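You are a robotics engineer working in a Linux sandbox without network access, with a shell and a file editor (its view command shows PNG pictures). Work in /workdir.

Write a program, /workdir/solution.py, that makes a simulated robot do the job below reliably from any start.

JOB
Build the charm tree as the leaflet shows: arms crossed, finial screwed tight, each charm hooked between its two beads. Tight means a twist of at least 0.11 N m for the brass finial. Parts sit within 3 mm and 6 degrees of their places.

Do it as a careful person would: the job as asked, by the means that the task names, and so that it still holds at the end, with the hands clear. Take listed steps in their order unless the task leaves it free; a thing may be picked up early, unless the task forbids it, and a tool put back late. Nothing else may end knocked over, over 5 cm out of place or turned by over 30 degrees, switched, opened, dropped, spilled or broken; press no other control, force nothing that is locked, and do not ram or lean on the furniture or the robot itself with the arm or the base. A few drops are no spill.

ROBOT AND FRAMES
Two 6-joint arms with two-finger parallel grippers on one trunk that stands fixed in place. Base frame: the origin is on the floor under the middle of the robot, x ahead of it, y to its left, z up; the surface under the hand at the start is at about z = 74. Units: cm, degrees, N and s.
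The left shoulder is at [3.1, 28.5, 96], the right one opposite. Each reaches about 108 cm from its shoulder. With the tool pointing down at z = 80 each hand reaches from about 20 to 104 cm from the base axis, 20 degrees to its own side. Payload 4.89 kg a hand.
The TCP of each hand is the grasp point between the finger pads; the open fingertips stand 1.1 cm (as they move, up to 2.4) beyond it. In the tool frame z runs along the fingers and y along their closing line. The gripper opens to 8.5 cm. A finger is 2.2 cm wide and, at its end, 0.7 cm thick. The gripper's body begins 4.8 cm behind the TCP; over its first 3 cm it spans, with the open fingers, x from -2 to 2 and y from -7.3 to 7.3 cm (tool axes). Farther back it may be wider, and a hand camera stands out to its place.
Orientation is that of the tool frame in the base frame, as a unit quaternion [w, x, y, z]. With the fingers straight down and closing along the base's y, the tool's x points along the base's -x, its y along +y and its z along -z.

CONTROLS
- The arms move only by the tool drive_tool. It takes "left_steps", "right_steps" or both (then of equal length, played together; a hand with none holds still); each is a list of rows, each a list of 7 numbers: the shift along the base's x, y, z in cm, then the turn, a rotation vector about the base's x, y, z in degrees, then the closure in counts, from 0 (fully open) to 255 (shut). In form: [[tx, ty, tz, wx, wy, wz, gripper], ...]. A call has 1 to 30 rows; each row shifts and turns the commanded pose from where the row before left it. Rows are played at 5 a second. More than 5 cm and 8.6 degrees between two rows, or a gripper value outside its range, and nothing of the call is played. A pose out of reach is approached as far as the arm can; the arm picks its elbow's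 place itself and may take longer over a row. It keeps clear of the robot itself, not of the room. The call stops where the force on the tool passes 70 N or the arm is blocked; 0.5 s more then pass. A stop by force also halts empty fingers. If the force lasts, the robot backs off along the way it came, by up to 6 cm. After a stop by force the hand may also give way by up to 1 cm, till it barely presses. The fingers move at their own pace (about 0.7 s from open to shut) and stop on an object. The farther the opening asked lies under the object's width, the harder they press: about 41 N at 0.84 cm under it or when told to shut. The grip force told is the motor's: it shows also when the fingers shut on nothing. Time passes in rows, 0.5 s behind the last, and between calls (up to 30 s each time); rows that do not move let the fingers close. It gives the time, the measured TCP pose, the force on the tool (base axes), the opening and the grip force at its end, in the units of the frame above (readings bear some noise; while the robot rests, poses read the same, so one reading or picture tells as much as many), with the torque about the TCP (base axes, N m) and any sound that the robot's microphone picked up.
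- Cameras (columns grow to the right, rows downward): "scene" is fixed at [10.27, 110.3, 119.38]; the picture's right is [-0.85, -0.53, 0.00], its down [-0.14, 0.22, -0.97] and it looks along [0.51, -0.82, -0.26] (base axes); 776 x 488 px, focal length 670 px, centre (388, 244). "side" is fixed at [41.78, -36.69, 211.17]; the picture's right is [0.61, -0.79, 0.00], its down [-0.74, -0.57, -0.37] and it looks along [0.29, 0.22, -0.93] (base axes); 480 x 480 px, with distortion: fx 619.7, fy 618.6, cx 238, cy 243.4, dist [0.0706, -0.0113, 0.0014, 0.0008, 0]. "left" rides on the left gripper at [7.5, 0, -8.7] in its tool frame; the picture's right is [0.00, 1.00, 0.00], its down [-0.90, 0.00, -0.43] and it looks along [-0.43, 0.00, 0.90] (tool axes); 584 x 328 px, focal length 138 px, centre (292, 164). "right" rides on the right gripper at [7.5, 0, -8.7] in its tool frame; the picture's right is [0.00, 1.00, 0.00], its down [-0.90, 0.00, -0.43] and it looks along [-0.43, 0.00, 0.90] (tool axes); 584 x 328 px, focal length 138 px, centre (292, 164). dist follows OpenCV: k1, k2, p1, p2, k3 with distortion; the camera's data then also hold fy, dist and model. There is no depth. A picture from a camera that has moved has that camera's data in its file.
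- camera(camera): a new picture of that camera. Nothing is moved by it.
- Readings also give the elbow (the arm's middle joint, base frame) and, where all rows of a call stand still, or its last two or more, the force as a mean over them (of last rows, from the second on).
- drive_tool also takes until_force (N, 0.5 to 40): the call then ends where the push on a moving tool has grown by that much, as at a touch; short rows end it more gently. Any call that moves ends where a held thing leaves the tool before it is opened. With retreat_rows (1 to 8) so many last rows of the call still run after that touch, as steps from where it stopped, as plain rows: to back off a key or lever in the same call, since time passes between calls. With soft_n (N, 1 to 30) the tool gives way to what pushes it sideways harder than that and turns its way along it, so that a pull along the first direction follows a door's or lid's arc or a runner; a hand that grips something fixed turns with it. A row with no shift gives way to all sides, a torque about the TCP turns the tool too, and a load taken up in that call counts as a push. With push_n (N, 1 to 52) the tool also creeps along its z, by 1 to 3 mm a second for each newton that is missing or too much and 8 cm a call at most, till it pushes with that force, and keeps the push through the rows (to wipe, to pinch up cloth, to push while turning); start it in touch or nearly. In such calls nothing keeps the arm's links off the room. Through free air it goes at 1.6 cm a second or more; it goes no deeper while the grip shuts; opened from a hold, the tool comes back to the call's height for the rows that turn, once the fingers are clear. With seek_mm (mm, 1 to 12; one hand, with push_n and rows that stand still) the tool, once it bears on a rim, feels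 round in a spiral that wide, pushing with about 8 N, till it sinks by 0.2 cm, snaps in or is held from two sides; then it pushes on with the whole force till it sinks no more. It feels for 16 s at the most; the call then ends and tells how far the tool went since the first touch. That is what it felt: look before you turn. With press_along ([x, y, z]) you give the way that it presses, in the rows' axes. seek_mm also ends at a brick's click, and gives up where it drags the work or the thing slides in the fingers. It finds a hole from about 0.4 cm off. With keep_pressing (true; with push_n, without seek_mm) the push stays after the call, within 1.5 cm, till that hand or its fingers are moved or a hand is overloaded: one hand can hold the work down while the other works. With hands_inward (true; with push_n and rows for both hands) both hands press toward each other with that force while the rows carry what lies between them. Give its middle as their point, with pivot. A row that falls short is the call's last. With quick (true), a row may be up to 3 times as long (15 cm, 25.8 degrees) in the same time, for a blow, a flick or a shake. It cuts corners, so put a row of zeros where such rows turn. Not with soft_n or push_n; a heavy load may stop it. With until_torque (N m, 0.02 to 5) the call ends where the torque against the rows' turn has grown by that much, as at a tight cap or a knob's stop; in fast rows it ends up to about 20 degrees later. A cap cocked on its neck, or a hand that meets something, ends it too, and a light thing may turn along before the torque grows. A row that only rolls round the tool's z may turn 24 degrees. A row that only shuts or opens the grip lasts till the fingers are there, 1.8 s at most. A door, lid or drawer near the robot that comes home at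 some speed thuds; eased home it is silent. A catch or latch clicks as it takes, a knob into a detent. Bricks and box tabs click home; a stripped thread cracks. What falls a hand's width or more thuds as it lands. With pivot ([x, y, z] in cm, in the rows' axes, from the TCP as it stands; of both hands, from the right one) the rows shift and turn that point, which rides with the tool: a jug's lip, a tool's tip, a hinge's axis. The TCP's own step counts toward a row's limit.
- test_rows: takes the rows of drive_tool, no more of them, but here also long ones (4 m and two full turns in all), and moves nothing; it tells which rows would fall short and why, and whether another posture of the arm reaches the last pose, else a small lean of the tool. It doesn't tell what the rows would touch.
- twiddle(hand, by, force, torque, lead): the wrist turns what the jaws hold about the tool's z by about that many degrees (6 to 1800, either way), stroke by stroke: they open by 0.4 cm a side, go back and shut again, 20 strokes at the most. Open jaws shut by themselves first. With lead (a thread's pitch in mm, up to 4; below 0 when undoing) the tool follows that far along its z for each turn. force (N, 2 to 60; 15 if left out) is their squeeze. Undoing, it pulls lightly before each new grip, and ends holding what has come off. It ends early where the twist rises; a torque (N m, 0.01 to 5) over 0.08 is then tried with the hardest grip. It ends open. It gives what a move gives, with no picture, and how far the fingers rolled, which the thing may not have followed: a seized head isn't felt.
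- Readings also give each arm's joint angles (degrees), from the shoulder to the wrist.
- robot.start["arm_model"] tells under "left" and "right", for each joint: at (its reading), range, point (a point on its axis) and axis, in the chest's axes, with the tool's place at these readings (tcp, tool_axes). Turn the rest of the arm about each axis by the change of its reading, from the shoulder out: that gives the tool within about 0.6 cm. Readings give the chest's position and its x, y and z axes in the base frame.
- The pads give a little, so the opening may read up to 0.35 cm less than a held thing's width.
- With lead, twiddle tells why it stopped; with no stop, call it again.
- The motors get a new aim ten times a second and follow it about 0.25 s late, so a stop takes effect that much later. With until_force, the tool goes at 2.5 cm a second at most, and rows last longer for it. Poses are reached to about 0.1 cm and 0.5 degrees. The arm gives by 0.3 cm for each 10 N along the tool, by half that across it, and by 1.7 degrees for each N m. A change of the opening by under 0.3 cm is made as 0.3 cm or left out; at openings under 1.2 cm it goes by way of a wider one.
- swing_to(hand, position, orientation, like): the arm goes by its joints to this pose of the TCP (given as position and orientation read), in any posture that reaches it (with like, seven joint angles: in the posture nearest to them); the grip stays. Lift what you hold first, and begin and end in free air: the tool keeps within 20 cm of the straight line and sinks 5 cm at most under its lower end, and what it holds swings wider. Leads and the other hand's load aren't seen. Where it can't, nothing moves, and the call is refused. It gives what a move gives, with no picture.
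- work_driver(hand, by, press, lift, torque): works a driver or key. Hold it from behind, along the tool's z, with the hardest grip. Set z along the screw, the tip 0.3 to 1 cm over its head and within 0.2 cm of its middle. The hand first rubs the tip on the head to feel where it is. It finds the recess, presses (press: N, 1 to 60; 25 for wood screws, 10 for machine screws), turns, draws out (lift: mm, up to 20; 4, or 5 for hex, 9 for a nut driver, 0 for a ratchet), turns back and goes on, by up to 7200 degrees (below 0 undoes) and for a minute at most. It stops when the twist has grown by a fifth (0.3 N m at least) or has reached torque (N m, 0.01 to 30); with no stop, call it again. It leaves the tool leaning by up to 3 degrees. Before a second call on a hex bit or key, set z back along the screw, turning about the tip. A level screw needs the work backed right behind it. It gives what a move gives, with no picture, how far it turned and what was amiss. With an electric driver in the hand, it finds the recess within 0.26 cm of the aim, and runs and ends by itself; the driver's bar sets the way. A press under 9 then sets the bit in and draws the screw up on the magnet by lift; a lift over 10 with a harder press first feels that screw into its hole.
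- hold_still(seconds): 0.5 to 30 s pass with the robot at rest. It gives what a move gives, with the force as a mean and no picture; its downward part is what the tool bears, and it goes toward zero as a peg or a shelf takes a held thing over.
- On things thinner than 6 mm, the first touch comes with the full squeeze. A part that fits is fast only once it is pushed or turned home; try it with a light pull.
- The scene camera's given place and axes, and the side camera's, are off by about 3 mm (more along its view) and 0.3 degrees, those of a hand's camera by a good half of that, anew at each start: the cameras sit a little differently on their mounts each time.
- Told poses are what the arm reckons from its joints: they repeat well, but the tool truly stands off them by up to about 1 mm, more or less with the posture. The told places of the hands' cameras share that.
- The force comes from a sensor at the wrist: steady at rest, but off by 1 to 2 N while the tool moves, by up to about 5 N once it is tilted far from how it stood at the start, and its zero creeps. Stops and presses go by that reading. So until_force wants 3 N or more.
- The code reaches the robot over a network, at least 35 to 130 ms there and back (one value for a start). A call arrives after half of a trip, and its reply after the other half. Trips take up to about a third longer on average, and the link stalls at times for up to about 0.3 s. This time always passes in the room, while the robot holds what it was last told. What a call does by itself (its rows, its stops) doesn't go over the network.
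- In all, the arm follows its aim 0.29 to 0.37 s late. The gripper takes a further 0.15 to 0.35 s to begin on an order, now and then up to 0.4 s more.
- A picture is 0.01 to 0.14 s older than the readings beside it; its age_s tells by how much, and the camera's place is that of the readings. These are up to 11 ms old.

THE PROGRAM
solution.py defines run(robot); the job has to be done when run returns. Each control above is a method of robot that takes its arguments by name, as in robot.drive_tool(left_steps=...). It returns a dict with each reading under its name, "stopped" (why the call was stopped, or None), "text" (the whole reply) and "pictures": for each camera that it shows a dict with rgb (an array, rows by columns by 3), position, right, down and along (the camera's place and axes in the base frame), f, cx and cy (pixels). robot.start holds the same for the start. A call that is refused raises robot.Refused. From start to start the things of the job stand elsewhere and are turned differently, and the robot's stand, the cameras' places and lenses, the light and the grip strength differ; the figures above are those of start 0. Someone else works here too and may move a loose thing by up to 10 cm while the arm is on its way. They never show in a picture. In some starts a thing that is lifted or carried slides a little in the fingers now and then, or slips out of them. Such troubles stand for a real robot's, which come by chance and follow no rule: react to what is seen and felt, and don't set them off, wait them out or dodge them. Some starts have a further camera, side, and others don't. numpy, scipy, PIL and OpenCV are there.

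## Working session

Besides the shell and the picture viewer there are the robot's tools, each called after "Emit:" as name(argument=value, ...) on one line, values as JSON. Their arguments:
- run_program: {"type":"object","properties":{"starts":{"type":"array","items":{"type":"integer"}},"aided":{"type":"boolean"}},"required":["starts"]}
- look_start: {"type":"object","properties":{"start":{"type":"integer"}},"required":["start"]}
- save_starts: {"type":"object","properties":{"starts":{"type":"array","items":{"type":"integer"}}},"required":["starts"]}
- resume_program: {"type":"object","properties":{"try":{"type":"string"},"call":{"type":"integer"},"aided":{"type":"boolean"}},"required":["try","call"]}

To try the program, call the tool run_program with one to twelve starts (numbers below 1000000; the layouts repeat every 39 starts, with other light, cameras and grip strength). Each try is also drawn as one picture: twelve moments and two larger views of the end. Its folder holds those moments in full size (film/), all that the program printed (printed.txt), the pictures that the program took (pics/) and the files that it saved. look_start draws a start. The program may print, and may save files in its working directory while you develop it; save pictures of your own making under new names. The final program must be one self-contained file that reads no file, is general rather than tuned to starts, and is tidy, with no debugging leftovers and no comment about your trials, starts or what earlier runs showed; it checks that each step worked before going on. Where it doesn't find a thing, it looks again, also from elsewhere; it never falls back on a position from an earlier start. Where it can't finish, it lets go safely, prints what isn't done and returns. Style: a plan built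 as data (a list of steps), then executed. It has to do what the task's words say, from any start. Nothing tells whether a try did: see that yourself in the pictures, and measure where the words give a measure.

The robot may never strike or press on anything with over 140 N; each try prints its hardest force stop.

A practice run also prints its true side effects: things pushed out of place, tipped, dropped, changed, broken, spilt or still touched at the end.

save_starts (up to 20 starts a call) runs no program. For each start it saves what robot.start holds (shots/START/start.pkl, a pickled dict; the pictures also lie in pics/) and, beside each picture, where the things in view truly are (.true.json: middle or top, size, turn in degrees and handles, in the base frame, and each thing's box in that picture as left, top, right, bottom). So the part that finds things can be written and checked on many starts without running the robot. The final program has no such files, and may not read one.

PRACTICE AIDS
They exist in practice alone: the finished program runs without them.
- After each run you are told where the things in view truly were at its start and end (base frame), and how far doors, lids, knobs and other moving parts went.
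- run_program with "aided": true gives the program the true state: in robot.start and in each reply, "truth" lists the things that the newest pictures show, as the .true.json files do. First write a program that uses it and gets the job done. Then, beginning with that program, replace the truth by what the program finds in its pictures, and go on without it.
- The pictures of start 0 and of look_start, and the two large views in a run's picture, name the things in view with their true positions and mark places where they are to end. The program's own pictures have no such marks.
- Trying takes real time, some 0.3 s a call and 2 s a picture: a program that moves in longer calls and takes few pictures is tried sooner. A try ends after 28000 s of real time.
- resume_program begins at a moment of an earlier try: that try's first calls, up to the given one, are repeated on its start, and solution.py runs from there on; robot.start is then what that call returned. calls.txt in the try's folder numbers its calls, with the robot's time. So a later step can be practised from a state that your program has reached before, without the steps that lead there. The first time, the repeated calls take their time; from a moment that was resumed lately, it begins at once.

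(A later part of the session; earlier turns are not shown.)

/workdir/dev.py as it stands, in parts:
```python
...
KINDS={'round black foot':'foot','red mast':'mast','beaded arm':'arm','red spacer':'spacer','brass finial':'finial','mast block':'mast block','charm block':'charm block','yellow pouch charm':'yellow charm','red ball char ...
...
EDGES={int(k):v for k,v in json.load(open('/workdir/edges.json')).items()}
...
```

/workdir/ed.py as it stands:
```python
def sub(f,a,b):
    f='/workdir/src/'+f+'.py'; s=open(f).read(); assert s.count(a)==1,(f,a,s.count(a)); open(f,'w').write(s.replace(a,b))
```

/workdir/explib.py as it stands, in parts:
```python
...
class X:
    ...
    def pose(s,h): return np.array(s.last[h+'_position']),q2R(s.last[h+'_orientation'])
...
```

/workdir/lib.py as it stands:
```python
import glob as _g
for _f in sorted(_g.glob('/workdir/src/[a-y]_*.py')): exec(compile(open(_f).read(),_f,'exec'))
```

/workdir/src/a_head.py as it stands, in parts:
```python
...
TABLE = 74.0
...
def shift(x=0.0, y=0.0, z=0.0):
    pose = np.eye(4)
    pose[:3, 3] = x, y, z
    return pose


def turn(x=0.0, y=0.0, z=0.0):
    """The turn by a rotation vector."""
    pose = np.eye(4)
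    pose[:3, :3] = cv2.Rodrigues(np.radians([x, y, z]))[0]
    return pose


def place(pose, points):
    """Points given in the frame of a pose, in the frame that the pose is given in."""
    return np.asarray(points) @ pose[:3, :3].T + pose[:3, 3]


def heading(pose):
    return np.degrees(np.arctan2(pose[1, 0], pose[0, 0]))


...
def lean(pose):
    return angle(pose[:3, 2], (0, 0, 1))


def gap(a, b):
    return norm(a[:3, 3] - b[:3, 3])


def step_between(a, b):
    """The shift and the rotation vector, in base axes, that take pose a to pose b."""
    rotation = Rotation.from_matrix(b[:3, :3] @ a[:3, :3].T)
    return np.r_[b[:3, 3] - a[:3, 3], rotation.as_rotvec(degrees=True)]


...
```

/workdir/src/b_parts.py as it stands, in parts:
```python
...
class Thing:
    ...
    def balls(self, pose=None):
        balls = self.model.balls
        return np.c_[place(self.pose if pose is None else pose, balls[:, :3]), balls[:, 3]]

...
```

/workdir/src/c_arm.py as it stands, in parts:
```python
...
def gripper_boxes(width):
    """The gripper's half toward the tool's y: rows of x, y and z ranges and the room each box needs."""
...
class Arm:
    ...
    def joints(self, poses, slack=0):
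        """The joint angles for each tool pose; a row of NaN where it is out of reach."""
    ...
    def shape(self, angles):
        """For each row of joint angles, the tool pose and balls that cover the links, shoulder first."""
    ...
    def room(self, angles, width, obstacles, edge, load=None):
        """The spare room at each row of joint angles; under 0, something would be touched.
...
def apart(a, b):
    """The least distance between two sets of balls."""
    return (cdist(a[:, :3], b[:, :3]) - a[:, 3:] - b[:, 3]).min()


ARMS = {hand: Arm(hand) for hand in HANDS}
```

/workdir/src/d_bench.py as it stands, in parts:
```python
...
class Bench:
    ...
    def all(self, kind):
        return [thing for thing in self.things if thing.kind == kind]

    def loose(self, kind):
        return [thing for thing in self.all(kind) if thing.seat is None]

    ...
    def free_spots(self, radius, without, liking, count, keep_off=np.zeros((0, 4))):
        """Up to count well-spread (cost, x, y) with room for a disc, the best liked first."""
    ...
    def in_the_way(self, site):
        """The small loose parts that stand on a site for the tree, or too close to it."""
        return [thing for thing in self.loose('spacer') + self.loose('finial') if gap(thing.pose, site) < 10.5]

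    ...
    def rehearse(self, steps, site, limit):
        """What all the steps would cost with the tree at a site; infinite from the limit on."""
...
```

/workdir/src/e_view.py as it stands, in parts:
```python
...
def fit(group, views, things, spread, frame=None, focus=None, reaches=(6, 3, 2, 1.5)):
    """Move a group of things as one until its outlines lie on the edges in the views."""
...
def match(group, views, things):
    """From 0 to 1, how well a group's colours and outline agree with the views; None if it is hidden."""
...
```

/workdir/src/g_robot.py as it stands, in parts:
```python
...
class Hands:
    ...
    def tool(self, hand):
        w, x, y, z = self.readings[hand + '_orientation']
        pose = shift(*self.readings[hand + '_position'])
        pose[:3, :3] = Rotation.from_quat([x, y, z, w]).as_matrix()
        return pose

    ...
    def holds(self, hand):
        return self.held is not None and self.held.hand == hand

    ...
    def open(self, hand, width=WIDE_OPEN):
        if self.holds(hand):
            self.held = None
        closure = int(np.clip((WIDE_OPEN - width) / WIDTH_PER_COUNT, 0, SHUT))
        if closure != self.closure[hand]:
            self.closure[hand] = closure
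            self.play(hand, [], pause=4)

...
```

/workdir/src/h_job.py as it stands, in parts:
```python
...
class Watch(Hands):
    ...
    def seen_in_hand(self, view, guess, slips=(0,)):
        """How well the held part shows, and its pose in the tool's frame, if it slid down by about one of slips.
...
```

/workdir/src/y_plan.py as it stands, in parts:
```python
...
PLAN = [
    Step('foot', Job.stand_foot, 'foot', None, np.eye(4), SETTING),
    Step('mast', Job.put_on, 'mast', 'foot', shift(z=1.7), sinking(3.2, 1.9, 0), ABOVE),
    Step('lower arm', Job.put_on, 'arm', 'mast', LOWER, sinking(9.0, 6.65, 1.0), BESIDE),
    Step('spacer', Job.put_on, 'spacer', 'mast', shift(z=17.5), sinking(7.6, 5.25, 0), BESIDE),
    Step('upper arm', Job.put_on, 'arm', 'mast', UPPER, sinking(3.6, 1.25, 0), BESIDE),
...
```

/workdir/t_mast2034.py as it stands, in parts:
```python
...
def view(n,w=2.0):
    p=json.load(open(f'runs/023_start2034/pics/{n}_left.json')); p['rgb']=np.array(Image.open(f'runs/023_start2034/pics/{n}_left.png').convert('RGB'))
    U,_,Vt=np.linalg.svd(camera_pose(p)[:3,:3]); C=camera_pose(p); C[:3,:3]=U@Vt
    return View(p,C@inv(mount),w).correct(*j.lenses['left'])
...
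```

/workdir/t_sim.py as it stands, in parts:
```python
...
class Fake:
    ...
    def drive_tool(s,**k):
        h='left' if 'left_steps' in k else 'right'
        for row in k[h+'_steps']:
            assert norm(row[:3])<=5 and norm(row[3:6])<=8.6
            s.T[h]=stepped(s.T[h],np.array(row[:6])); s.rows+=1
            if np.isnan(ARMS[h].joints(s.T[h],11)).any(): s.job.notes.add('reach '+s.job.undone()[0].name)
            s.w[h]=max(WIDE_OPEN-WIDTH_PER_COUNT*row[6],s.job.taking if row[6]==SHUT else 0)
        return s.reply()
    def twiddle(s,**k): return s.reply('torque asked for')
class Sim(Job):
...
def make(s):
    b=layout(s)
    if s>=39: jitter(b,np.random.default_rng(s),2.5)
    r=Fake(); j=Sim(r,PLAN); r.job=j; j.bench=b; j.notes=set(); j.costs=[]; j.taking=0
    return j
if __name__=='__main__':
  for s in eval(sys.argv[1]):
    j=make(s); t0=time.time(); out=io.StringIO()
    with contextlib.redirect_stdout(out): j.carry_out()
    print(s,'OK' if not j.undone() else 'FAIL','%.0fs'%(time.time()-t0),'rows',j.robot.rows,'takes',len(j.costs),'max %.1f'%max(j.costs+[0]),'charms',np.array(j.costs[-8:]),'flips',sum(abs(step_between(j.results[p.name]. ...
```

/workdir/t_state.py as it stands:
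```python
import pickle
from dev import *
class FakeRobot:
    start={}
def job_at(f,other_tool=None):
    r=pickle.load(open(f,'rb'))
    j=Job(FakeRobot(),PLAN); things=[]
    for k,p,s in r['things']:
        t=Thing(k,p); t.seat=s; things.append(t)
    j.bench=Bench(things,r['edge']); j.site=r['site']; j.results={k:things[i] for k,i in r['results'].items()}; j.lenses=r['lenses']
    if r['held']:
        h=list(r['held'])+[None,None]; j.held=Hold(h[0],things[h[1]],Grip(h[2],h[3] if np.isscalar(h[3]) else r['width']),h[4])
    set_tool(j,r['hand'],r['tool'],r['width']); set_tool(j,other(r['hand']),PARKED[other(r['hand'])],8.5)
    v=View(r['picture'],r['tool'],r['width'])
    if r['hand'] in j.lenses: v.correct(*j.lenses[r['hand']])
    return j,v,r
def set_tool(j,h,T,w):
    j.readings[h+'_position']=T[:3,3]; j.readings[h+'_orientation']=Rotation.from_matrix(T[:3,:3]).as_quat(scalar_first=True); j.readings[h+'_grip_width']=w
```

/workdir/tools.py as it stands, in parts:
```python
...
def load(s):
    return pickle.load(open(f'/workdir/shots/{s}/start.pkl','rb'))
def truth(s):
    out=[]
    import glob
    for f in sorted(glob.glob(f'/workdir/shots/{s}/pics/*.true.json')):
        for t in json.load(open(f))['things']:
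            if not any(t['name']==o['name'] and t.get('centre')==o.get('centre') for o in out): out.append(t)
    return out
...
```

```bash
cd /workdir && ls t_*.py | tr '\n' ' '; nproc; cat build.py; cat ed.py; cat > t_loose.py <<'E'
from t_state import *
import glob,sys
from multiprocessing import Pool
np.set_printoptions(precision=2,suppress=True,linewidth=200)
MID={'foot':1.8,'mast':11.15,'arm':.7,'spacer':2,'finial':1.7}
def one(f):
    r=pickle.load(open(f,'rb'))
    if not r['held'] or r['held'][4] is None or r['hand']!=r['held'][0] or not r['truth']: return None
    j,v,r=job_at(f); th=j.held.thing
    if th.kind in('spacer','finial','foot') or lean(th.pose)>20: return None
    ts=[t for t in r['truth'] if KINDS.get(t['name'])==th.kind]
    if not ts: return None
    m0,s0=j.seen_in_hand(v,j.held.seen,np.arange(0,th.model.slack,0.5))
    upright = shift(*place(v.tool, (0, 0, 1.4))) @ turn(z=heading(v.tool @ turn(z=90)) - 90)
    th.pose=v.tool@s0
    fit([th],[v],j.bench.things,(0.3,0.05,1,0.3,5,0.3),upright,None,(4,3,2,1.5,1.5))
    m1=match([th],[v],j.bench.things) or 0
    mid=place(th.pose,(0,0,MID.get(th.kind,-4.52))); t=min(ts,key=lambda t:norm(mid-t['centre']))
    return f,th.kind,r['tag'],m0,m1,lean(v.tool@s0),lean(th.pose),t.get('tilt',0),step_between(s0,inv(v.tool)@th.pose)[4]
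if __name__=='__main__':
    fs=sorted(sum([glob.glob(f'runs/{r}_*/v*.pkl') for r in ('016','018','019','020','021','024')],[]))
    with Pool(4) as p: out=[o for o in p.map(one,fs,20) if o]
    pickle.dump(out,open('v/loose.pkl','wb'))
    for kind in('mast','arm','charm'):
        o=[x for x in out if x[1].endswith(kind)]
        ratio=np.array([x[4]/x[3] for x in o]); print(kind,len(o),'ratio pct',np.percentile(ratio,[50,90,99,100]),'turn sd',np.std([x[8] for x in o]))
        for x in sorted(o,key=lambda x:-x[4]/x[3])[:10]: print('  ',x[0][5:],x[1],x[2],'m %.2f %.2f lean %.1f -> %.1f true %s'%x[3:8])
E
OMP_NUM_THREADS=1 timeout 560 python3 t_loose.py
```

```text
t_across.py t_along.py t_any.py t_bias.py t_cal.py t_close.py t_cover.py t_drop.py t_end.py t_find.py t_fing.py t_flip.py t_gauge.py t_mast2034.py t_moves.py t_ov.py t_prof.py t_prof2.py t_replay.py t_scores.py t_seek.py t_sheet2034.py t_show.py t_sim.py t_site.py t_span.py t_state.py t_stats.py t_stops.py t_tmp.py t_truth.py t_why.py t_zoom.py 2
import sys,glob,os
mode=sys.argv[1] if len(sys.argv)>1 else 'final'
files=[f for f in sorted(glob.glob('/workdir/src/[a-y]_*.py'))]
def text(extra=()): return ''.join(open(f).read() for f in files+[f'/workdir/src/{e}.py' for e in extra])
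if __name__=='__main__':
    open('/workdir/solution.py','w').write(text(sys.argv[1:] if mode!='final' else ()))
def sub(f,a,b):
    f='/workdir/src/'+f+'.py'; s=open(f).read(); assert s.count(a)==1,(f,a,s.count(a)); open(f,'w').write(s.replace(a,b))
mast 141 ratio pct [0.9  1.   1.07 1.1 ] turn sd 0.6081703159173052
   021_start220/v017.pkl mast build_in-put_on m 0.70 0.76 lean 1.6 -> 0.2 true 0
   021_start218/v016.pkl mast take-new m 0.70 0.75 lean 0.7 -> 2.3 true 2
   018_start121/v017.pkl mast build_in-put_on m 0.72 0.76 lean 0.2 -> 0.2 true 0
   018_start146/v026.pkl mast build_in-put_on m 0.74 0.78 lean 0.7 -> 0.5 true 0
   021_start196/v027.pkl mast build_in-put_on m 0.76 0.79 lean 0.6 -> 0.3 true 0
   018_start148/v017.pkl mast build_in-put_on m 0.71 0.74 lean 0.2 -> 0.6 true 0
   021_start217/v018.pkl mast build_in-put_on m 0.78 0.80 lean 0.7 -> 0.6 true 1
   019_start189/v020.pkl mast build_in-put_on m 0.76 0.78 lean 0.7 -> 0.3 true 0
   016_start36/v037.pkl mast build_in-put_on m 0.75 0.77 lean 0.6 -> 0.6 true 0
   020_start189/v018.pkl mast build_in-put_on m 0.76 0.77 lean 0.7 -> 0.5 true 0
arm 873 ratio pct [0.88 0.99 1.11 1.52] turn sd 0.5733296790780187
   016_start36/v087.pkl red charm set_down-new m 0.17 0.27 lean 3.3 -> 8.1 true 10
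   020_start189/v056.pkl yellow charm build_in-hang m 0.34 0.43 lean 0.8 -> 1.1 true 2
   021_start196/v059.pkl yellow charm build_in-hang m 0.35 0.44 lean 1.8 -> 2.0 true 2
   021_start213/v105.pkl blue charm build_in-hang m 0.29 0.35 lean 1.0 -> 0.7 true 2
   019_start190/v074.pkl red charm build_in-hang m 0.35 0.42 lean 1.5 -> 1.3 true 2
   021_start204/v121.pkl blue charm build_in-hang m 0.31 0.37 lean 1.8 -> 1.5 true 0
   021_start213/v074.pkl green charm build_in-hang m 0.38 0.44 lean 0.2 -> 0.4 true 2
   019_start189/v094.pkl yellow charm build_in-hang m 0.39 0.45 lean 1.7 -> 2.0 true 3
   016_start19/v138.pkl blue charm build_in-hang m 0.33 0.37 lean 1.0 -> 0.2 true 2
   018_start146/v058.pkl yellow charm build_in-hang m 0.43 0.47 lean 0.5 -> 0.3 true 1
charm 695 ratio pct [0.88 0.99 1.15 1.52] turn sd 0.5944081884963024
   016_start36/v087.pkl red charm set_down-new m 0.17 0.27 lean 3.3 -> 8.1 true 10
   020_start189/v056.pkl yellow charm build_in-hang m 0.34 0.43 lean 0.8 -> 1.1 true 2
   021_start196/v059.pkl yellow charm build_in-hang m 0.35 0.44 lean 1.8 -> 2.0 true 2
   021_start213/v105.pkl blue charm build_in-hang m 0.29 0.35 lean 1.0 -> 0.7 true 2
   019_start190/v074.pkl red charm build_in-hang m 0.35 0.42 lean 1.5 -> 1.3 true 2
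   021_start204/v121.pkl blue charm build_in-hang m 0.31 0.37 lean 1.8 -> 1.5 true 0
   021_start213/v074.pkl green charm build_in-hang m 0.38 0.44 lean 0.2 -> 0.4 true 2
   019_start189/v094.pkl yellow charm build_in-hang m 0.39 0.45 lean 1.7 -> 2.0 true 3
   016_start19/v138.pkl blue charm build_in-hang m 0.33 0.37 lean 1.0 -> 0.2 true 2
   018_start146/v058.pkl yellow charm build_in-hang m 0.43 0.47 lean 0.5 -> 0.3 true 1
```

```bash
cd /workdir && cp v/sim_a.txt v/sim_old_a.txt; cp v/sim_b.txt v/sim_old_b.txt; python3 - <<'E'
import json,re
E={int(k):v for k,v in json.load(open('edges.json')).items()}
rows=[]
for l in open('v/sim_a.txt').readlines()+open('v/sim_b.txt').readlines():
    s=int(l.split()[0])
    if s<39: rows.append((E[s%39],s,l.rstrip()))
for e,s,l in sorted(rows): print(e,l[:150])
E
```

```text
59.0 0 OK 87s rows 1777 takes 14 max 2.2 charms [1.9 1.9 1.6 1.5 1.6 1.3 2.  1.4] flips 0 [ 71.2   3.  -45. ]
59.0 2 OK 97s rows 1911 takes 14 max 2.7 charms [1.9 2.1 1.6 2.7 1.8 1.4 1.8 1.5] flips 0 [ 75.7   0.  -45. ]
59.0 3 OK 83s rows 1805 takes 14 max 2.1 charms [2.  2.1 1.6 1.9 1.5 1.3 1.8 1.4] flips 0 [ 72.7  -0.  -45. ]
59.0 5 OK 111s rows 1758 takes 14 max 2.4 charms [2.  1.8 1.6 1.6 1.5 1.4 1.8 1.4] flips 0 [ 68.2  -0.  -45. ]
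59.0 6 OK 95s rows 1815 takes 14 max 3.1 charms [1.9 3.1 1.6 1.9 1.7 1.5 2.  1.4] flips 0 [ 68.2   9.  -45. ]
59.0 7 OK 93s rows 1789 takes 14 max 1.9 charms [1.9 1.9 1.6 1.9 1.7 1.4 1.6 1.6] flips 0 [ 72.7   6.  -45. ]
59.0 8 OK 76s rows 1784 takes 14 max 3.1 charms [1.9 3.1 1.6 1.9 1.8 1.4 1.6 1.7] flips 0 [ 72.7   6.  -45. ]
59.0 11 OK 135s rows 1731 takes 14 max 2.0 charms [2.  1.9 1.6 1.7 1.5 1.5 1.5 1.4] flips 0 [ 68.2  -4.5 -45. ]
59.0 12 OK 110s rows 1759 takes 14 max 3.1 charms [2.  1.9 1.6 1.9 1.4 3.1 1.7 1.4] flips 0 [ 68.2   4.5 -45. ]
59.0 15 OK 490s rows 1695 takes 14 max 1.8 charms [1.8 1.8 1.5 1.4 1.4 1.7 1.3 1.5] flips 0 [ 68.2  -4.5 -90. ]
59.0 16 OK 142s rows 1767 takes 14 max 1.9 charms [1.9 1.9 1.6 1.6 1.5 1.3 1.8 1.4] flips 0 [ 72.7  -1.5 -45. ]
59.0 17 OK 164s rows 1781 takes 14 max 2.0 charms [2.  1.9 1.6 1.7 1.5 1.5 1.8 1.4] flips 0 [ 68.2   0.  -45. ]
59.0 18 OK 165s rows 1887 takes 14 max 1.9 charms [1.9 1.9 1.6 1.9 1.6 1.4 1.6 1.6] flips 0 [ 68.2  13.5 -45. ]
59.0 19 OK 124s rows 1907 takes 14 max 2.0 charms [2.  1.9 1.6 1.9 1.6 1.4 1.6 1.6] flips 0 [ 68.2  13.5 -45. ]
59.0 20 OK 138s rows 1751 takes 14 max 2.0 charms [2.  1.9 1.6 1.7 1.4 1.5 1.5 1.4] flips 0 [ 68.2  -4.5 -45. ]
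59.0 22 OK 169s rows 1799 takes 14 max 2.0 charms [2.  1.9 1.7 1.6 1.5 1.4 1.6 1.5] flips 0 [ 72.7   0.  -45. ]
59.0 23 OK 98s rows 1773 takes 14 max 2.3 charms [1.9 2.3 1.6 1.9 1.7 1.4 1.6 1.7] flips 0 [ 72.7   6.  -45. ]
59.0 25 OK 249s rows 1710 takes 14 max 2.1 charms [1.9 1.9 1.6 1.6 1.6 1.3 2.  1.4] flips 0 [ 72.7   1.5 -45. ]
59.0 26 OK 227s rows 1736 takes 14 max 2.3 charms [1.9 1.8 1.6 2.3 1.4 1.4 1.4 1.5] flips 0 [ 68.2  -9.  -90. ]
59.0 27 OK 375s rows 1978 takes 15 max 1.9 charms [1.9 1.7 1.6 1.6 1.5 1.3 1.7 1.6] flips 0 [ 68.2   4.5 -45. ]
59.0 29 OK 103s rows 1867 takes 14 max 2.4 charms [2.4 1.7 1.6 1.5 1.6 2.  1.8 1.5] flips 0 [ 78.7  12.  -90. ]
59.0 30 OK 156s rows 1758 takes 14 max 2.0 charms [2.  1.9 1.6 2.  1.4 1.5 1.8 1.4] flips 0 [ 68.2  -0.  -45. ]
59.0 32 OK 108s rows 1700 takes 14 max 2.7 charms [1.7 2.1 2.5 1.9 1.5 1.5 1.7 2.2] flips 0 [68.2  4.5 90. ]
59.0 33 OK 151s rows 1708 takes 14 max 2.0 charms [1.9 1.8 1.6 1.6 1.4 1.4 1.7 1.4] flips 0 [ 68.2  -0.  -45. ]
59.0 34 OK 690s rows 1855 takes 14 max 2.0 charms [1.9 1.8 1.6 1.9 1.7 1.4 1.9 1.8] flips 0 [ 68.2   9.  -45. ]
59.0 35 OK 116s rows 1655 takes 14 max 2.7 charms [1.8 1.8 2.7 2.4 1.3 1.6 1.5 1.5] flips 0 [ 68.2  -4.5 -90. ]
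59.0 36 OK 159s rows 1852 takes 14 max 2.0 charms [2.  1.9 1.6 1.6 1.5 1.4 1.8 1.4] flips 0 [ 74.2  -3.  -45. ]
59.0 37 OK 581s rows 1781 takes 14 max 2.0 charms [2.  1.9 1.6 1.9 1.5 1.3 1.9 1.4] flips 0 [ 71.2   3.  -45. ]
59.0 38 OK 117s rows 1704 takes 14 max 2.5 charms [1.8 1.8 1.5 1.4 1.5 1.5 1.8 1.6] flips 0 [ 68.2  -0.  -90. ]
64.0 1 OK 94s rows 1833 takes 14 max 2.3 charms [2.  1.9 1.6 2.  1.4 1.5 1.8 1.4] flips 0 [ 73.2  -7.5 -45. ]
64.0 4 OK 99s rows 1763 takes 14 max 2.5 charms [2.  1.9 1.6 1.9 1.5 1.5 1.9 1.4] flips 0 [ 73.2   0.  -45. ]
64.0 9 OK 71s rows 1850 takes 14 max 3.7 charms [2.4 3.7 1.5 1.7 1.6 2.2 2.1 1.8] flips 0 [ 83.7  12.  -90. ]
64.0 13 OK 332s rows 1790 takes 14 max 4.2 charms [2.1 1.9 1.6 2.  1.5 1.4 1.8 1.5] flips 0 [ 73.2  -1.5 -45. ]
64.0 14 OK 695s rows 1887 takes 14 max 2.6 charms [1.9 2.6 1.8 2.3 1.6 1.4 1.6 1.6] flips 0 [ 73.2   7.5 -45. ]
64.0 21 OK 73s rows 1842 takes 14 max 3.2 charms [3.2 1.8 1.7 1.9 1.7 1.8 1.9 1.9] flips 0 [ 76.2  12.  -90. ]
64.0 24 OK 370s rows 1809 takes 14 max 5.5 charms [2.  1.9 1.6 1.9 1.8 1.5 2.1 1.4] flips 0 [ 73.2   4.5 -45. ]
64.0 28 OK 138s rows 1972 takes 15 max 2.0 charms [2.  1.9 1.6 1.9 1.7 1.4 1.9 1.6] flips 0 [ 73.2   3.  -45. ]
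64.0 31 OK 120s rows 1791 takes 14 max 2.5 charms [2.  1.9 1.7 1.6 1.5 1.4 1.8 1.5] flips 0 [ 73.2  -1.5 -45. ]
69.0 10 OK 92s rows 1750 takes 14 max 2.2 charms [1.8 1.8 1.8 2.2 1.7 1.4 2.  1.5] flips 0 [ 78.2  -6.  -90. ]
```

```bash
cd /workdir && grep -n -i leaflet src/[a-y]*.py | cut -c1-160; python3 - <<'E'
from dev import *
import glob
for s in range(39):
    L=[t for t in tools.truth(s) if 'leaf' in t['name']]
    print(s,EDGES[s],[(t['centre'],t['size'],t['yaw'],t.get('tilt')) for t in L[:1]])
E
```

```text
src/d_bench.py:232:    A hook faces as in the leaflet, and the other way only where that is out of reach.
src/y_plan.py:4:# The plan, in the leaflet's order. A step has an action, the kind of part, the step whose part carries
0 59.0 []
1 64.0 []
2 59.0 []
3 59.0 []
4 64.0 []
5 59.0 []
6 59.0 []
7 59.0 []
8 59.0 []
9 64.0 []
10 69.0 []
11 59.0 []
12 59.0 []
13 64.0 []
14 64.0 []
15 59.0 []
16 59.0 []
17 59.0 []
18 59.0 []
19 59.0 []
20 59.0 []
21 64.0 []
22 59.0 []
23 59.0 []
24 64.0 []
25 59.0 []
26 59.0 []
27 59.0 []
28 64.0 []
29 59.0 []
30 59.0 []
31 64.0 []
32 59.0 []
33 59.0 []
34 59.0 []
35 59.0 []
36 59.0 []
37 59.0 []
38 59.0 []
```

```bash
cd /workdir && python3 - <<'E'
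import pickle,glob,json
seen={}
for f in sorted(glob.glob('shots/*/**/*.true.json',recursive=True)):
    d=json.load(open(f)); d=d if isinstance(d,list) else d.get('things',d)
    for t in d:
        if 'leaf' in t['name']: seen.setdefault(int(f.split('/')[1]),t)
for d in sorted(glob.glob('runs/01[0-9]_*')+glob.glob('runs/02[014]_*')):
    s=int(d.split('start')[1])%39
    if s in seen: continue
    for f in sorted(glob.glob(d+'/v00[1-6].pkl')):
        r=pickle.load(open(f,'rb'))
        for t in r.get('truth') or []:
            if 'leaf' in t['name']: seen.setdefault(s,t)
E=json.load(open('edges.json'))
for s in sorted(seen): t=seen[s]; print(s,E[str(s)],t['centre'],t['size'],t['yaw'],t.get('tilt'))
pickle.dump(seen,open('v/leaflets.pkl','wb'))
E
```

```text
0 59.0 [108.3, -27.1, 87.3] [42.0, 19.3, 26.5] -96.0 0
1 64.0 [115.9, -34.8, 87.3] [42.0, 19.3, 26.5] -98.0 0
2 59.0 [105.4, -24.2, 87.3] [42.0, 19.3, 26.5] -100.0 0
3 59.0 [110.1, -17.7, 87.3] [42.0, 19.3, 26.5] -100.0 0
4 64.0 [115.6, -24.3, 87.3] [42.0, 19.3, 26.5] -106.0 0
5 59.0 [107.5, -20.5, 87.3] [42.0, 19.3, 26.5] -106.0 0
6 59.0 [109.8, -8.9, 87.3] [42.0, 19.3, 26.5] -98.0 0
7 59.0 [112.6, -11.9, 87.3] [42.0, 19.3, 26.5] -104.0 0
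8 59.0 [111.2, -21.5, 87.3] [42.0, 19.3, 26.5] -105.0 0
9 64.0 [115.7, -9.8, 87.3] [42.0, 19.3, 26.5] -103.0 0
10 69.0 [119.4, -23.8, 87.3] [42.0, 19.3, 26.5] -103.0 0
11 59.0 [109.9, -24.0, 87.3] [42.0, 19.3, 26.5] -111.0 0
12 59.0 [109.9, -13.3, 87.3] [42.0, 19.3, 26.5] -96.0 0
13 64.0 [115.6, -26.5, 87.3] [42.0, 19.3, 26.5] -102.0 0
14 64.0 [111.1, -18.8, 87.3] [42.0, 19.3, 26.5] -105.0 0
15 59.0 [111.1, -21.8, 87.3] [42.0, 19.3, 26.5] -99.0 0
16 59.0 [108.8, -18.6, 87.3] [42.0, 19.3, 26.5] -113.0 0
17 59.0 [107.5, -25.2, 87.3] [42.0, 19.3, 26.5] -103.0 0
18 59.0 [109.4, -23.4, 87.3] [42.0, 19.3, 26.5] -101.0 0
19 59.0 [109.7, -6.3, 87.3] [42.0, 19.3, 26.5] -110.0 0
20 59.0 [109.9, -24.9, 87.3] [42.0, 19.3, 26.5] -100.0 0
21 64.0 [114.6, -13.6, 87.3] [42.0, 19.3, 26.5] -99.0 0
22 59.0 [111.4, -20.1, 87.3] [42.0, 19.3, 26.5] -103.0 0
23 59.0 [111.3, -6.6, 87.3] [42.0, 19.3, 26.5] -106.0 0
24 64.0 [115.5, -19.8, 87.3] [42.0, 19.3, 26.5] -103.0 0
25 59.0 [107.3, -13.1, 87.3] [42.0, 19.3, 26.5] -96.0 0
26 59.0 [110.1, -34.8, 87.3] [42.0, 19.3, 26.5] -96.0 0
27 59.0 [109.4, -14.1, 87.3] [42.0, 19.3, 26.5] -100.0 0
28 64.0 [114.6, -23.9, 87.3] [42.0, 19.3, 26.5] -106.0 0
29 59.0 [107.4, -5.8, 87.3] [42.0, 19.3, 26.5] -98.0 0
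30 59.0 [109.8, -23.9, 87.3] [42.0, 19.3, 26.5] -102.0 0
31 64.0 [117.2, -25.2, 87.3] [42.0, 19.3, 26.5] -105.0 0
32 59.0 [110.0, -29.1, 87.3] [42.0, 19.3, 26.5] -96.0 0
33 59.0 [105.4, -11.9, 87.3] [42.0, 19.3, 26.5] -94.0 0
34 59.0 [108.7, -14.3, 87.3] [42.0, 19.3, 26.5] -104.0 0
35 59.0 [110.6, -16.4, 87.3] [42.0, 19.3, 26.5] -104.0 0
36 59.0 [110.9, -30.3, 87.3] [42.0, 19.3, 26.5] -100.0 0
37 59.0 [112.8, -19.9, 87.3] [42.0, 19.3, 26.5] -105.0 0
38 59.0 [111.4, -22.9, 87.3] [42.0, 19.3, 26.5] -99.0 0
```

```bash
cd /workdir && python3 - <<'E'
from ed import sub
sub('d_bench','''        """Where, and how turned, the foot should stand so that every step is within easy reach."""
        foot = self.all('foot')[0]

        def liking(x, y):
            here = shift(x, y, TABLE)
            return np.hypot(max(x - 66, 0), 0.7 * y) / 4 + 2 * len(self.in_the_way(here)) + gap(here, foot.pose) / 30
''','''        """Where, and how turned, the foot should stand: within easy reach, and well in from the table's edge."""
        foot, inward = self.all('foot')[0], min(self.edge + 18, 79)

        def liking(x, y):
            here = shift(x, y, TABLE)
            return np.hypot(x - inward, 0.7 * y) / 4 + 2 * len(self.in_the_way(here)) + gap(here, foot.pose) / 30
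''')
sub('d_bench','''                cost = crowding + self.rehearse(steps, site, best_cost - crowding)
''','''                cost = crowding + max(0, inward - x) / 3
                cost += self.rehearse(steps, site, best_cost - cost)
''')
sub('h_job','''        It keeps to the guess unless the view speaks clearly against it.
        """''','''        It keeps to the guess unless the view speaks clearly against it. A part that hangs far down from
        the fingers may also have swung in them.
        """''')
sub('h_job','''        for slip in slips:
            thing.pose = shift(z=-slip) @ view.tool @ guess
            fit([thing], [view], things, spread, upright, thing.pose[:3, 3], (4, 2, 1.5))
            tried.append(((0.9 if slip else 1) * (match([thing], [view], things) or 0), inv(view.tool) @ thing.pose))
        thing.pose = known
''','''
        def weigh(trust):
            tried.append((trust * (match([thing], [view], things) or 0), inv(view.tool) @ thing.pose))

        for slip in slips:
            thing.pose = shift(z=-slip) @ view.tool @ guess
            fit([thing], [view], things, spread, upright, thing.pose[:3, 3], (4, 2, 1.5))
            weigh(0.9 if slip else 1)
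        if self.held.seen is not None and thing.kind.endswith(('mast', 'charm')):
            thing.pose = view.tool @ max(tried, key=lambda option: option[0])[1]
            fit([thing], [view], things, (0.3, 0.05, 1, 0.3, 5, 0.3), upright, reaches=(4, 3, 2, 1.5, 1.5))
            weigh(0.9)
        thing.pose = known
''')
E
cat lib.py | head; python3 t_mast2034.py | cut -c1-190
```

```text
import glob as _g
for _f in sorted(_g.glob('/workdir/src/[a-y]_*.py')): exec(compile(open(_f).read(),_f,'exec'))
052 tool [98.66 23.64 86.6 ] prog [99.03 23.56 74.78] lean 0.3 m 0.68 | free [99.05 23.52 74.69] axis [-0.15  0.14] m 0.69 
054 tool [98.65 23.63 89.88] prog [101.26  22.81  76.99] lean 14.4 m 0.61 | free [100.59  23.06  76.75] axis [-12.72   4.55] m 0.78 
056 tool [98.67 23.61 91.3 ] prog [101.26  22.79  78.41] lean 14.3 m 0.59 | free [100.6   23.04  78.17] axis [-12.55   4.52] m 0.78 
059 tool [67.7   9.03 95.41] prog [69.6   9.03 81.99] lean 10.7 m 0.67 | free [69.68  9.02 81.97] axis [-12.86   0.36] m 0.74 foot [68.12  9.08 74.  ]
061 tool [67.84  9.03 92.38] prog [69.06  9.14 78.88] lean 7.7 m 0.70 | free [69.13  9.12 78.86] axis [-9.73 -0.06] m 0.77 foot [68.1   9.08 74.  ]
106 tool [67.57  9.13 90.79] prog [68.87  9.14 77.29] lean 8.1 m 0.68 | free [68.94  9.09 77.27] axis [-10.07   0.47] m 0.77 foot [68.09  9.07 74.  ]
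121 tool [67.45  9.06 90.78] prog [68.64  9.16 77.27] lean 7.6 m 0.68 | free [68.7   9.11 77.25] axis [-9.63  0.07] m 0.77 foot [68.04  9.08 74.  ]
158 tool [67.41  8.92 90.76] prog [68.6   9.06 77.25] lean 7.6 m 0.68 | free [68.68  9.02 77.23] axis [-9.53 -0.16] m 0.77 foot [68.06  9.06 74.  ]
164 tool [67.35  9.21 90.76] prog [68.67  9.16 77.26] lean 8.2 m 0.68 | free [68.47  9.11 77.5 ] axis [-9.43  0.64] m 0.81 foot [68.07  9.09 74.  ]
178 tool [67.37  8.98 90.75] prog [68.55  9.13 77.24] lean 7.6 m 0.66 | free [68.62  9.08 77.22] axis [-9.49 -0.19] m 0.77 foot [68.06  9.06 74.  ]
195 tool [67.78  9.01 95.42] prog [69.    9.05 81.91] lean 7.7 m 0.66 | free [69.08  9.01 81.9 ] axis [-9.89  0.24] m 0.75 foot [68.1   9.08 74.  ]
197 tool [67.92  9.02 92.39] prog [68.47  9.13 78.84] lean 4.9 m 0.69 | free [68.28  9.08 79.1 ] axis [-6.25 -0.03] m 0.83 foot [68.06  9.06 74.  ]
203 tool [67.83  9.04 90.04] prog [68.37  9.16 76.49] lean 4.9 m 0.63 | free [68.45  9.1  76.47] axis [-7.01 -0.02] m 0.75 foot [68.08  9.1  74.  ]
209 tool [67.75  9.08 90.08] prog [68.34  9.14 76.53] lean 5.1 m 0.62 | free [68.46  9.08 76.5 ] axis [-7.32  0.24] m 0.73 foot [68.07  9.08 74.  ]
214 tool [68.01  8.99 89.99] prog [68.49  9.16 76.44] lean 4.6 m 0.58 | free [68.43  9.09 76.41] axis [-6.16 -0.22] m 0.74 foot [68.08  9.06 74.  ]
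219 tool [67.88  8.94 90.02] prog [68.46  9.04 76.47] lean 5.0 m 0.63 | free [68.41  9.05 76.44] axis [-6.47 -0.24] m 0.74 foot [68.08  9.08 74.  ]
225 tool [67.79  9.17 90.07] prog [68.33  9.15 76.52] lean 4.8 m 0.64 | free [68.46  9.09 76.49] axis [-7.09  0.55] m 0.76 foot [68.07  9.07 74.  ]
230 tool [67.87  8.9  89.96] prog [68.34  9.11 76.41] lean 4.6 m 0.65 | free [68.42  9.06 76.39] axis [-6.74 -0.44] m 0.76 foot [68.07  9.08 74.  ]
235 tool [67.9   9.13 89.99] prog [68.34  9.11 76.52] lean 6.1 m 0.74 | free [68.39  9.11 76.44] axis [-6.75  0.32] m 0.75 foot [68.1   9.07 74.  ]
241 tool [67.65  8.89 90.09] prog [68.13  9.01 76.62] lean 6.4 m 0.69 | free [68.45  9.05 76.54] axis [-8.2  -0.45] m 0.75 foot [68.09  9.06 74.  ]
246 tool [67.64  9.12 90.06] prog [68.09  9.05 76.59] lean 6.2 m 0.68 | free [68.41  9.09 76.5 ] axis [-7.96  0.36] m 0.74 foot [68.05  9.06 74.  ]
```

```bash
cd /workdir && python3 - <<'E'
s=open('t_sim.py').read()
s=s.replace("""            s.w[h]=max(""","""            s.watch(h)
            s.w[h]=max(""")
s=s.replace("""    def twiddle(""","""    def watch(s,h):
        j=s.job
        if j.site is None: return
        a=ARMS[h].joints(s.T[h],12)
        if np.isnan(a).any(): return
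        load=j.held.thing.balls(inv(j.held.grip.pose)) if j.holds(h) else None
        if s.T[h][0,3]>80: s.leaf=min(s.leaf,(ARMS[h].room(a,s.w[h],s.leaflet,200,None if load is None else load)[0] if load is None else min(ARMS[h].room(a,s.w[h],s.leaflet,200)[0],apart(j.held.thing.balls(s.T[h]@inv(j.held.grip.pose)),s.leaflet))) if False else s.clear(h,a,load))
        if load is not None and j.held.thing.kind!='foot': s.xs.append(s.T[h][0,3]-j.bench.edge)
    def clear(s,h,a,load):
        b=gripper_boxes(s.w[h]); c=np.array([list(product(x[0:2],(-x[3],x[3]),x[4:6])) for x in b]).reshape(-1,3)
        B=np.vstack([np.c_[place(s.T[h],c),np.zeros(len(c))],ARMS[h].shape(a)[1][0]]+([np.c_[place(s.T[h],load[:,:3]),load[:,3]]] if load is not None else []))
        return apart(B,s.leaflet)
    def twiddle(""")
s=s.replace("""j.taking=0
""","""j.taking=0
    t=pickle.load(open('v/leaflets.pkl','rb'))[s%39]; F=shift(*t['centre'])@turn(z=t['yaw'])
    r.leaflet=np.array([(*place(F,(u,9.65*w,13.25*w)),0) for u in np.linspace(-21,21,29) for w in np.linspace(-1,1,23)]); r.leaf=99; r.xs=[]
""",1)
s=s.replace("""j.notes or ''""","""'leaf %.1f'%j.robot.leaf,'risk %.3f'%np.mean(0.5*np.exp(-np.maximum(j.robot.xs,-3)/5)),j.notes or ''""")
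s=s.replace("""min(s.leaf,(ARMS[h].room(a,s.w[h],s.leaflet,200,None if load is None else load)[0] if load is None else min(ARMS[h].room(a,s.w[h],s.leaflet,200)[0],apart(j.held.thing.balls(s.T[h]@inv(j.held.grip.pose)),s.leaflet))) if False else s.clear(h,a,load))""","min(s.leaf,s.clear(h,a,load))")
open('t_sim.py','w').write(s)
E
export OMP_NUM_THREADS=1 OPENBLAS_NUM_THREADS=1
nohup python3 t_sim.py "list(range(0,39,2))" > v/sim_a.txt 2>&1 &
nohup python3 t_sim.py "list(range(1,39,2))" > v/sim_b.txt 2>&1 &
sleep 560; cat v/sim_[ab].txt
```

```text
0 OK 92s rows 1833 takes 14 max 2.2 charms [1.9 1.7 1.6 1.6 1.5 1.3 1.8 1.4] flips 0 [ 69.7   3.  -45. ] leaf 12.0 risk 0.092  
2 OK 91s rows 1881 takes 14 max 2.2 charms [1.9 2.2 1.6 2.1 1.9 1.4 1.9 1.5] flips 0 [ 77.2   0.  -45. ] leaf 9.9 risk 0.036  
4 OK 110s rows 1759 takes 14 max 2.5 charms [2.  1.9 1.6 1.9 1.7 1.5 2.1 1.4] flips 0 [ 74.7   0.  -45. ] leaf 9.2 risk 0.094  
6 OK 78s rows 1847 takes 14 max 2.6 charms [2.2 1.7 1.8 1.9 1.5 1.4 2.3 1.9] flips 0 [ 72.7  12.  -90. ] leaf 8.1 risk 0.056  
8 OK 81s rows 1828 takes 14 max 2.1 charms [1.9 2.  1.6 2.1 1.8 1.4 1.6 1.7] flips 0 [ 72.7   7.5 -45. ] leaf 10.6 risk 0.052  
10 OK 77s rows 1914 takes 14 max 7.4 charms [2.  1.9 1.6 7.4 1.7 1.3 2.  1.4] flips 1 [ 79.7  -4.5 -45. ] leaf 8.6 risk 0.085  
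1 OK 81s rows 1874 takes 14 max 2.3 charms [2.  1.9 1.6 2.  1.4 1.5 1.8 1.4] flips 0 [ 74.7  -7.5 -45. ] leaf 10.5 risk 0.095  
3 OK 70s rows 1840 takes 14 max 2.2 charms [1.9 1.9 2.  2.2 1.8 1.3 2.  1.6] flips 0 [ 77.2   0.  -45. ] leaf 7.1 risk 0.027  
5 OK 116s rows 1804 takes 14 max 2.4 charms [1.9 2.2 1.6 1.9 1.4 1.3 1.7 1.4] flips 0 [ 71.2  -3.  -45. ] leaf 8.6 risk 0.075  
7 OK 103s rows 1789 takes 14 max 1.9 charms [1.9 1.9 1.6 1.9 1.7 1.4 1.6 1.6] flips 0 [ 72.7   6.  -45. ] leaf 9.6 risk 0.052  
9 OK 60s rows 1850 takes 14 max 3.7 charms [2.4 3.7 1.5 1.7 1.6 2.2 2.1 1.8] flips 0 [ 83.7  12.  -90. ] leaf 12.0 risk 0.030  
11 OK 100s rows 1760 takes 14 max 2.2 charms [2.  2.2 1.7 1.8 1.9 1.4 2.2 1.5] flips 0 [ 77.2   0.  -45. ] leaf 7.6 risk 0.030  
```

```bash
cd /workdir && sleep 570; cat v/sim_[ab].txt | sort -n | awk '$1>11' | cut -c1-170
```

```text
12 OK 109s rows 1759 takes 14 max 3.1 charms [2.  1.9 1.6 1.9 1.4 3.1 1.7 1.4] flips 0 [ 68.2   4.5 -45. ] leaf 8.7 risk 0.118  
13 OK 81s rows 1793 takes 14 max 4.2 charms [2.  1.9 1.6 1.9 1.8 1.4 2.1 1.5] flips 0 [ 74.7  -0.  -45. ] leaf 6.6 risk 0.086  
14 OK 59s rows 1881 takes 14 max 2.5 charms [2.5 1.7 1.6 1.8 2.  1.9 1.8 1.5] flips 0 [ 77.7  10.5 -90. ] leaf 10.8 risk 0.057  
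15 OK 59s rows 1769 takes 14 max 2.1 charms [1.9 2.  1.6 1.7 1.8 1.4 2.1 1.5] flips 0 [ 74.2   3.  -45. ] leaf 8.5 risk 0.043  
16 OK 86s rows 1779 takes 14 max 2.2 charms [1.9 2.1 1.6 1.5 1.8 1.4 2.2 1.5] flips 0 [ 77.2  -0.  -45. ] leaf 6.9 risk 0.035  
17 OK 77s rows 1803 takes 14 max 2.1 charms [1.9 2.1 1.7 1.5 1.8 1.4 1.9 1.5] flips 0 [ 77.2   0.  -45. ] leaf 8.5 risk 0.030  
18 OK 119s rows 1850 takes 14 max 2.4 charms [1.9 2.2 1.6 1.9 1.7 2.4 1.6 1.6] flips 0 [ 69.7   9.  -45. ] leaf 11.6 risk 0.086  
19 OK 81s rows 1919 takes 14 max 2.5 charms [1.9 2.5 2.2 2.2 1.5 1.4 1.5 1.5] flips 0 [ 72.7   9.  -45. ] leaf 7.8 risk 0.054  
20 OK 89s rows 1838 takes 14 max 2.2 charms [2.  2.1 1.7 1.6 1.9 1.5 2.2 1.5] flips 0 [ 77.2  -0.  -45. ] leaf 9.3 risk 0.029  
21 OK 61s rows 1850 takes 14 max 2.6 charms [2.5 1.8 1.7 1.9 2.2 1.5 1.9 1.9] flips 0 [ 76.2   9.  -90. ] leaf 7.6 risk 0.074  
22 OK 77s rows 1957 takes 14 max 3.3 charms [2.  2.1 1.7 3.3 1.8 1.4 1.8 1.5] flips 0 [ 77.2   0.  -45. ] leaf 12.2 risk 0.033  
23 OK 75s rows 1773 takes 14 max 2.3 charms [1.9 2.3 1.6 1.9 1.7 1.4 1.6 1.7] flips 0 [ 72.7   6.  -45. ] leaf 6.4 risk 0.051  
25 OK 77s rows 1706 takes 14 max 2.1 charms [1.9 1.9 1.6 1.6 1.8 1.3 2.1 1.4] flips 0 [ 74.2   3.  -45. ] leaf 6.2 risk 0.043  
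27 OK 94s rows 1829 takes 14 max 4.1 charms [1.9 2.4 1.7 4.1 1.5 1.4 1.6 1.6] flips 0 [ 72.7   1.5 -45. ] leaf 10.9 risk 0.060  
```

```bash
cd /workdir && sleep 570; cat v/sim_[ab].txt | wc -l
```

```text
39
```

```bash
cd /workdir && cat v/sim_[ab].txt | sort -n | awk '$1>23' | cut -c1-170; cat v/sim_[ab].txt | python3 -c "
import sys,re,numpy as np
L=sys.stdin.read()
print('risk',np.mean([float(x) for x in re.findall(r'risk ([\d.]+)',L)]),'leaf min',min(float(x) for x in re.findall(r'leaf ([\d.-]+)',L)),'flips',sum(int(x) for x in re.findall(r'flips (\d)',L)),'fail',L.count('FAIL'))"; cp v/sim_a.txt v/sim_n1_a.txt; cp v/sim_b.txt v/sim_n1_b.txt
cat > t_sites.py <<'E'
from t_sim import *
for s in eval(sys.argv[1]):
    j=make(s); b=j.bench; foot=b.all('foot')[0]; inward=min(b.edge+18,79)
    def liking(x, y):
        here = shift(x, y, TABLE)
        return np.hypot(x - inward, 0.7 * y) / 4 + 2 * len(b.in_the_way(here)) + gap(here, foot.pose) / 30
    small = b.loose('spacer') + b.loose('finial')
    print('layout',s)
    for rank,(c,x,y) in enumerate(b.free_spots(7.2,[foot]+small,liking,7)):
        site=shift(x,y,TABLE); room=apart(foot.balls(site), b.balls([foot] + b.in_the_way(site)))
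        print('  %.1f (%.1f %.1f) room %.1f way %d'%(c,x,y,room,len(b.in_the_way(site))),np.array([b.rehearse(PLAN,site@turn(z=yaw),60) for yaw in(-45,-90)]),flush=True)
E
OMP_NUM_THREADS=1 timeout 500 python3 t_sites.py "[10,12,0,18]"
```

```text
24 OK 105s rows 1782 takes 14 max 5.4 charms [2.  1.9 1.6 1.9 1.7 1.5 2.  1.4] flips 0 [ 74.7   0.  -45. ] leaf 8.3 risk 0.094  
25 OK 77s rows 1706 takes 14 max 2.1 charms [1.9 1.9 1.6 1.6 1.8 1.3 2.1 1.4] flips 0 [ 74.2   3.  -45. ] leaf 6.2 risk 0.043  
26 OK 86s rows 1824 takes 14 max 2.2 charms [1.9 2.2 1.6 1.8 1.9 1.4 2.2 1.5] flips 0 [ 78.7  -3.  -45. ] leaf 11.3 risk 0.028  
27 OK 94s rows 1829 takes 14 max 4.1 charms [1.9 2.4 1.7 4.1 1.5 1.4 1.6 1.6] flips 0 [ 72.7   1.5 -45. ] leaf 10.9 risk 0.060  
28 FAIL 54s rows 1234 takes 6 max 1.9 charms [1.3 1.8 1.9 1.6 1.8 1.6] flips 0 [ 83.7   4.5 -90. ] leaf 17.9 risk 0.021  {'finial tight: the left hand has no clear way': 
29 OK 74s rows 1864 takes 14 max 2.6 charms [2.3 2.6 1.5 1.4 1.6 2.2 2.1 1.8] flips 0 [ 81.7  10.5 -90. ] leaf 8.7 risk 0.021  
30 OK 91s rows 1790 takes 14 max 2.0 charms [1.9 1.9 1.9 2.  1.8 1.3 1.9 1.6] flips 0 [ 77.2  -0.  -45. ] leaf 8.1 risk 0.029  
31 OK 90s rows 1800 takes 14 max 2.4 charms [2.  1.9 1.6 1.6 1.6 1.4 1.9 1.4] flips 0 [ 76.2  -4.5 -45. ] leaf 12.5 risk 0.072  
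32 FAIL 69s rows 1340 takes 8 max 2.4 charms [2.4 1.7 1.6 1.7 1.7 1.7 1.7 1.7] flips 0 [ 81.7   3.  -90. ] leaf 13.9 risk 0.014  {'lower arm: the left hand has no clear w
33 OK 85s rows 1770 takes 14 max 2.5 charms [1.8 2.  1.7 2.5 1.8 1.4 2.1 1.4] flips 0 [ 77.2   0.  -45. ] leaf 2.8 risk 0.030  
34 OK 97s rows 1907 takes 14 max 2.1 charms [1.9 1.8 1.6 2.1 1.6 1.4 1.8 1.7] flips 0 [ 72.7   7.5 -45. ] leaf 7.5 risk 0.053  
35 OK 82s rows 1740 takes 14 max 2.6 charms [1.9 2.3 1.6 2.6 1.4 1.3 1.8 1.4] flips 0 [ 74.2  -1.5 -45. ] leaf 9.2 risk 0.044  
36 OK 88s rows 1833 takes 14 max 2.2 charms [2.  1.9 1.7 1.6 1.9 1.4 2.2 1.4] flips 0 [ 77.2  -0.  -45. ] leaf 10.3 risk 0.033  
37 OK 78s rows 1838 takes 14 max 2.3 charms [1.9 1.9 2.2 2.3 1.8 1.3 1.9 1.6] flips 0 [ 77.2   0.  -45. ] leaf 9.9 risk 0.030  
38 OK 49s rows 1715 takes 14 max 2.4 charms [1.8 2.1 1.6 1.8 1.9 1.4 2.1 1.5] flips 0 [ 77.2  -0.  -45. ] leaf 10.5 risk 0.033  
risk 0.05192307692307692 leaf min 2.8 flips 1 fail 2
layout 10
  0.5 (79.7 0.0) room 4.7 way 0 [59.8 56.5]
  1.0 (79.7 -4.5) room 9.1 way 0 [31.4 54.4]
  1.4 (84.2 0.0) room 6.5 way 0 [inf inf]
  1.6 (84.2 -4.5) room 9.6 way 0 [ inf 57.6]
  1.9 (79.7 -9.0) room 6.7 way 0 [ inf 54.7]
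  2.3 (87.2 3.0) room 5.0 way 0 [inf inf]
  2.3 (84.2 -9.0) room 5.4 way 0 [inf inf]
layout 12
  1.0 (77.2 4.5) room 4.5 way 0 [ inf 56.2]
  1.4 (72.7 4.5) room 5.1 way 0 [50.7 27.9]
  1.8 (81.7 4.5) room 4.5 way 0 [inf inf]
  2.6 (68.2 4.5) room 5.5 way 0 [23.6 54.5]
  3.5 (86.2 4.5) room 3.2 way 0 [ inf 59.6]
  3.6 (71.2 9.0) room 2.0 way 0 [22.5 26.3]
  4.1 (68.2 0.0) room 1.1 way 0 [ inf 55.3]
layout 0
  0.4 (77.2 0.0) room 3.9 way 0 [56.6  inf]
  1.4 (72.7 0.0) room 5.1 way 0 [23.7 56.2]
  2.1 (81.7 0.0) room 2.8 way 0 [ inf 57.9]
  2.6 (69.7 3.0) room 4.4 way 0 [22.3 28.1]
  3.0 (68.2 -1.5) room 4.1 way 0 [50.9 51.4]
  3.6 (74.2 4.5) room 4.3 way 1 [27.2 32.1]
  3.6 (86.2 -1.5) room 2.1 way 0 [ inf 38.4]
layout 18
  2.0 (78.7 9.0) room 4.7 way 0 [ inf 57.1]
  2.3 (74.2 9.0) room 3.9 way 0 [56.9 55.6]
  2.6 (83.2 9.0) room 5.1 way 0 [ inf 56.1]
  2.8 (69.7 9.0) room 4.2 way 0 [24.1 28.7]
  3.9 (83.2 13.5) room 3.5 way 0 [ inf 28.4]
  4.1 (86.2 6.0) room 2.4 way 0 [inf inf]
  4.8 (68.2 13.5) room 1.6 way 0 [22.7 28.2]
```

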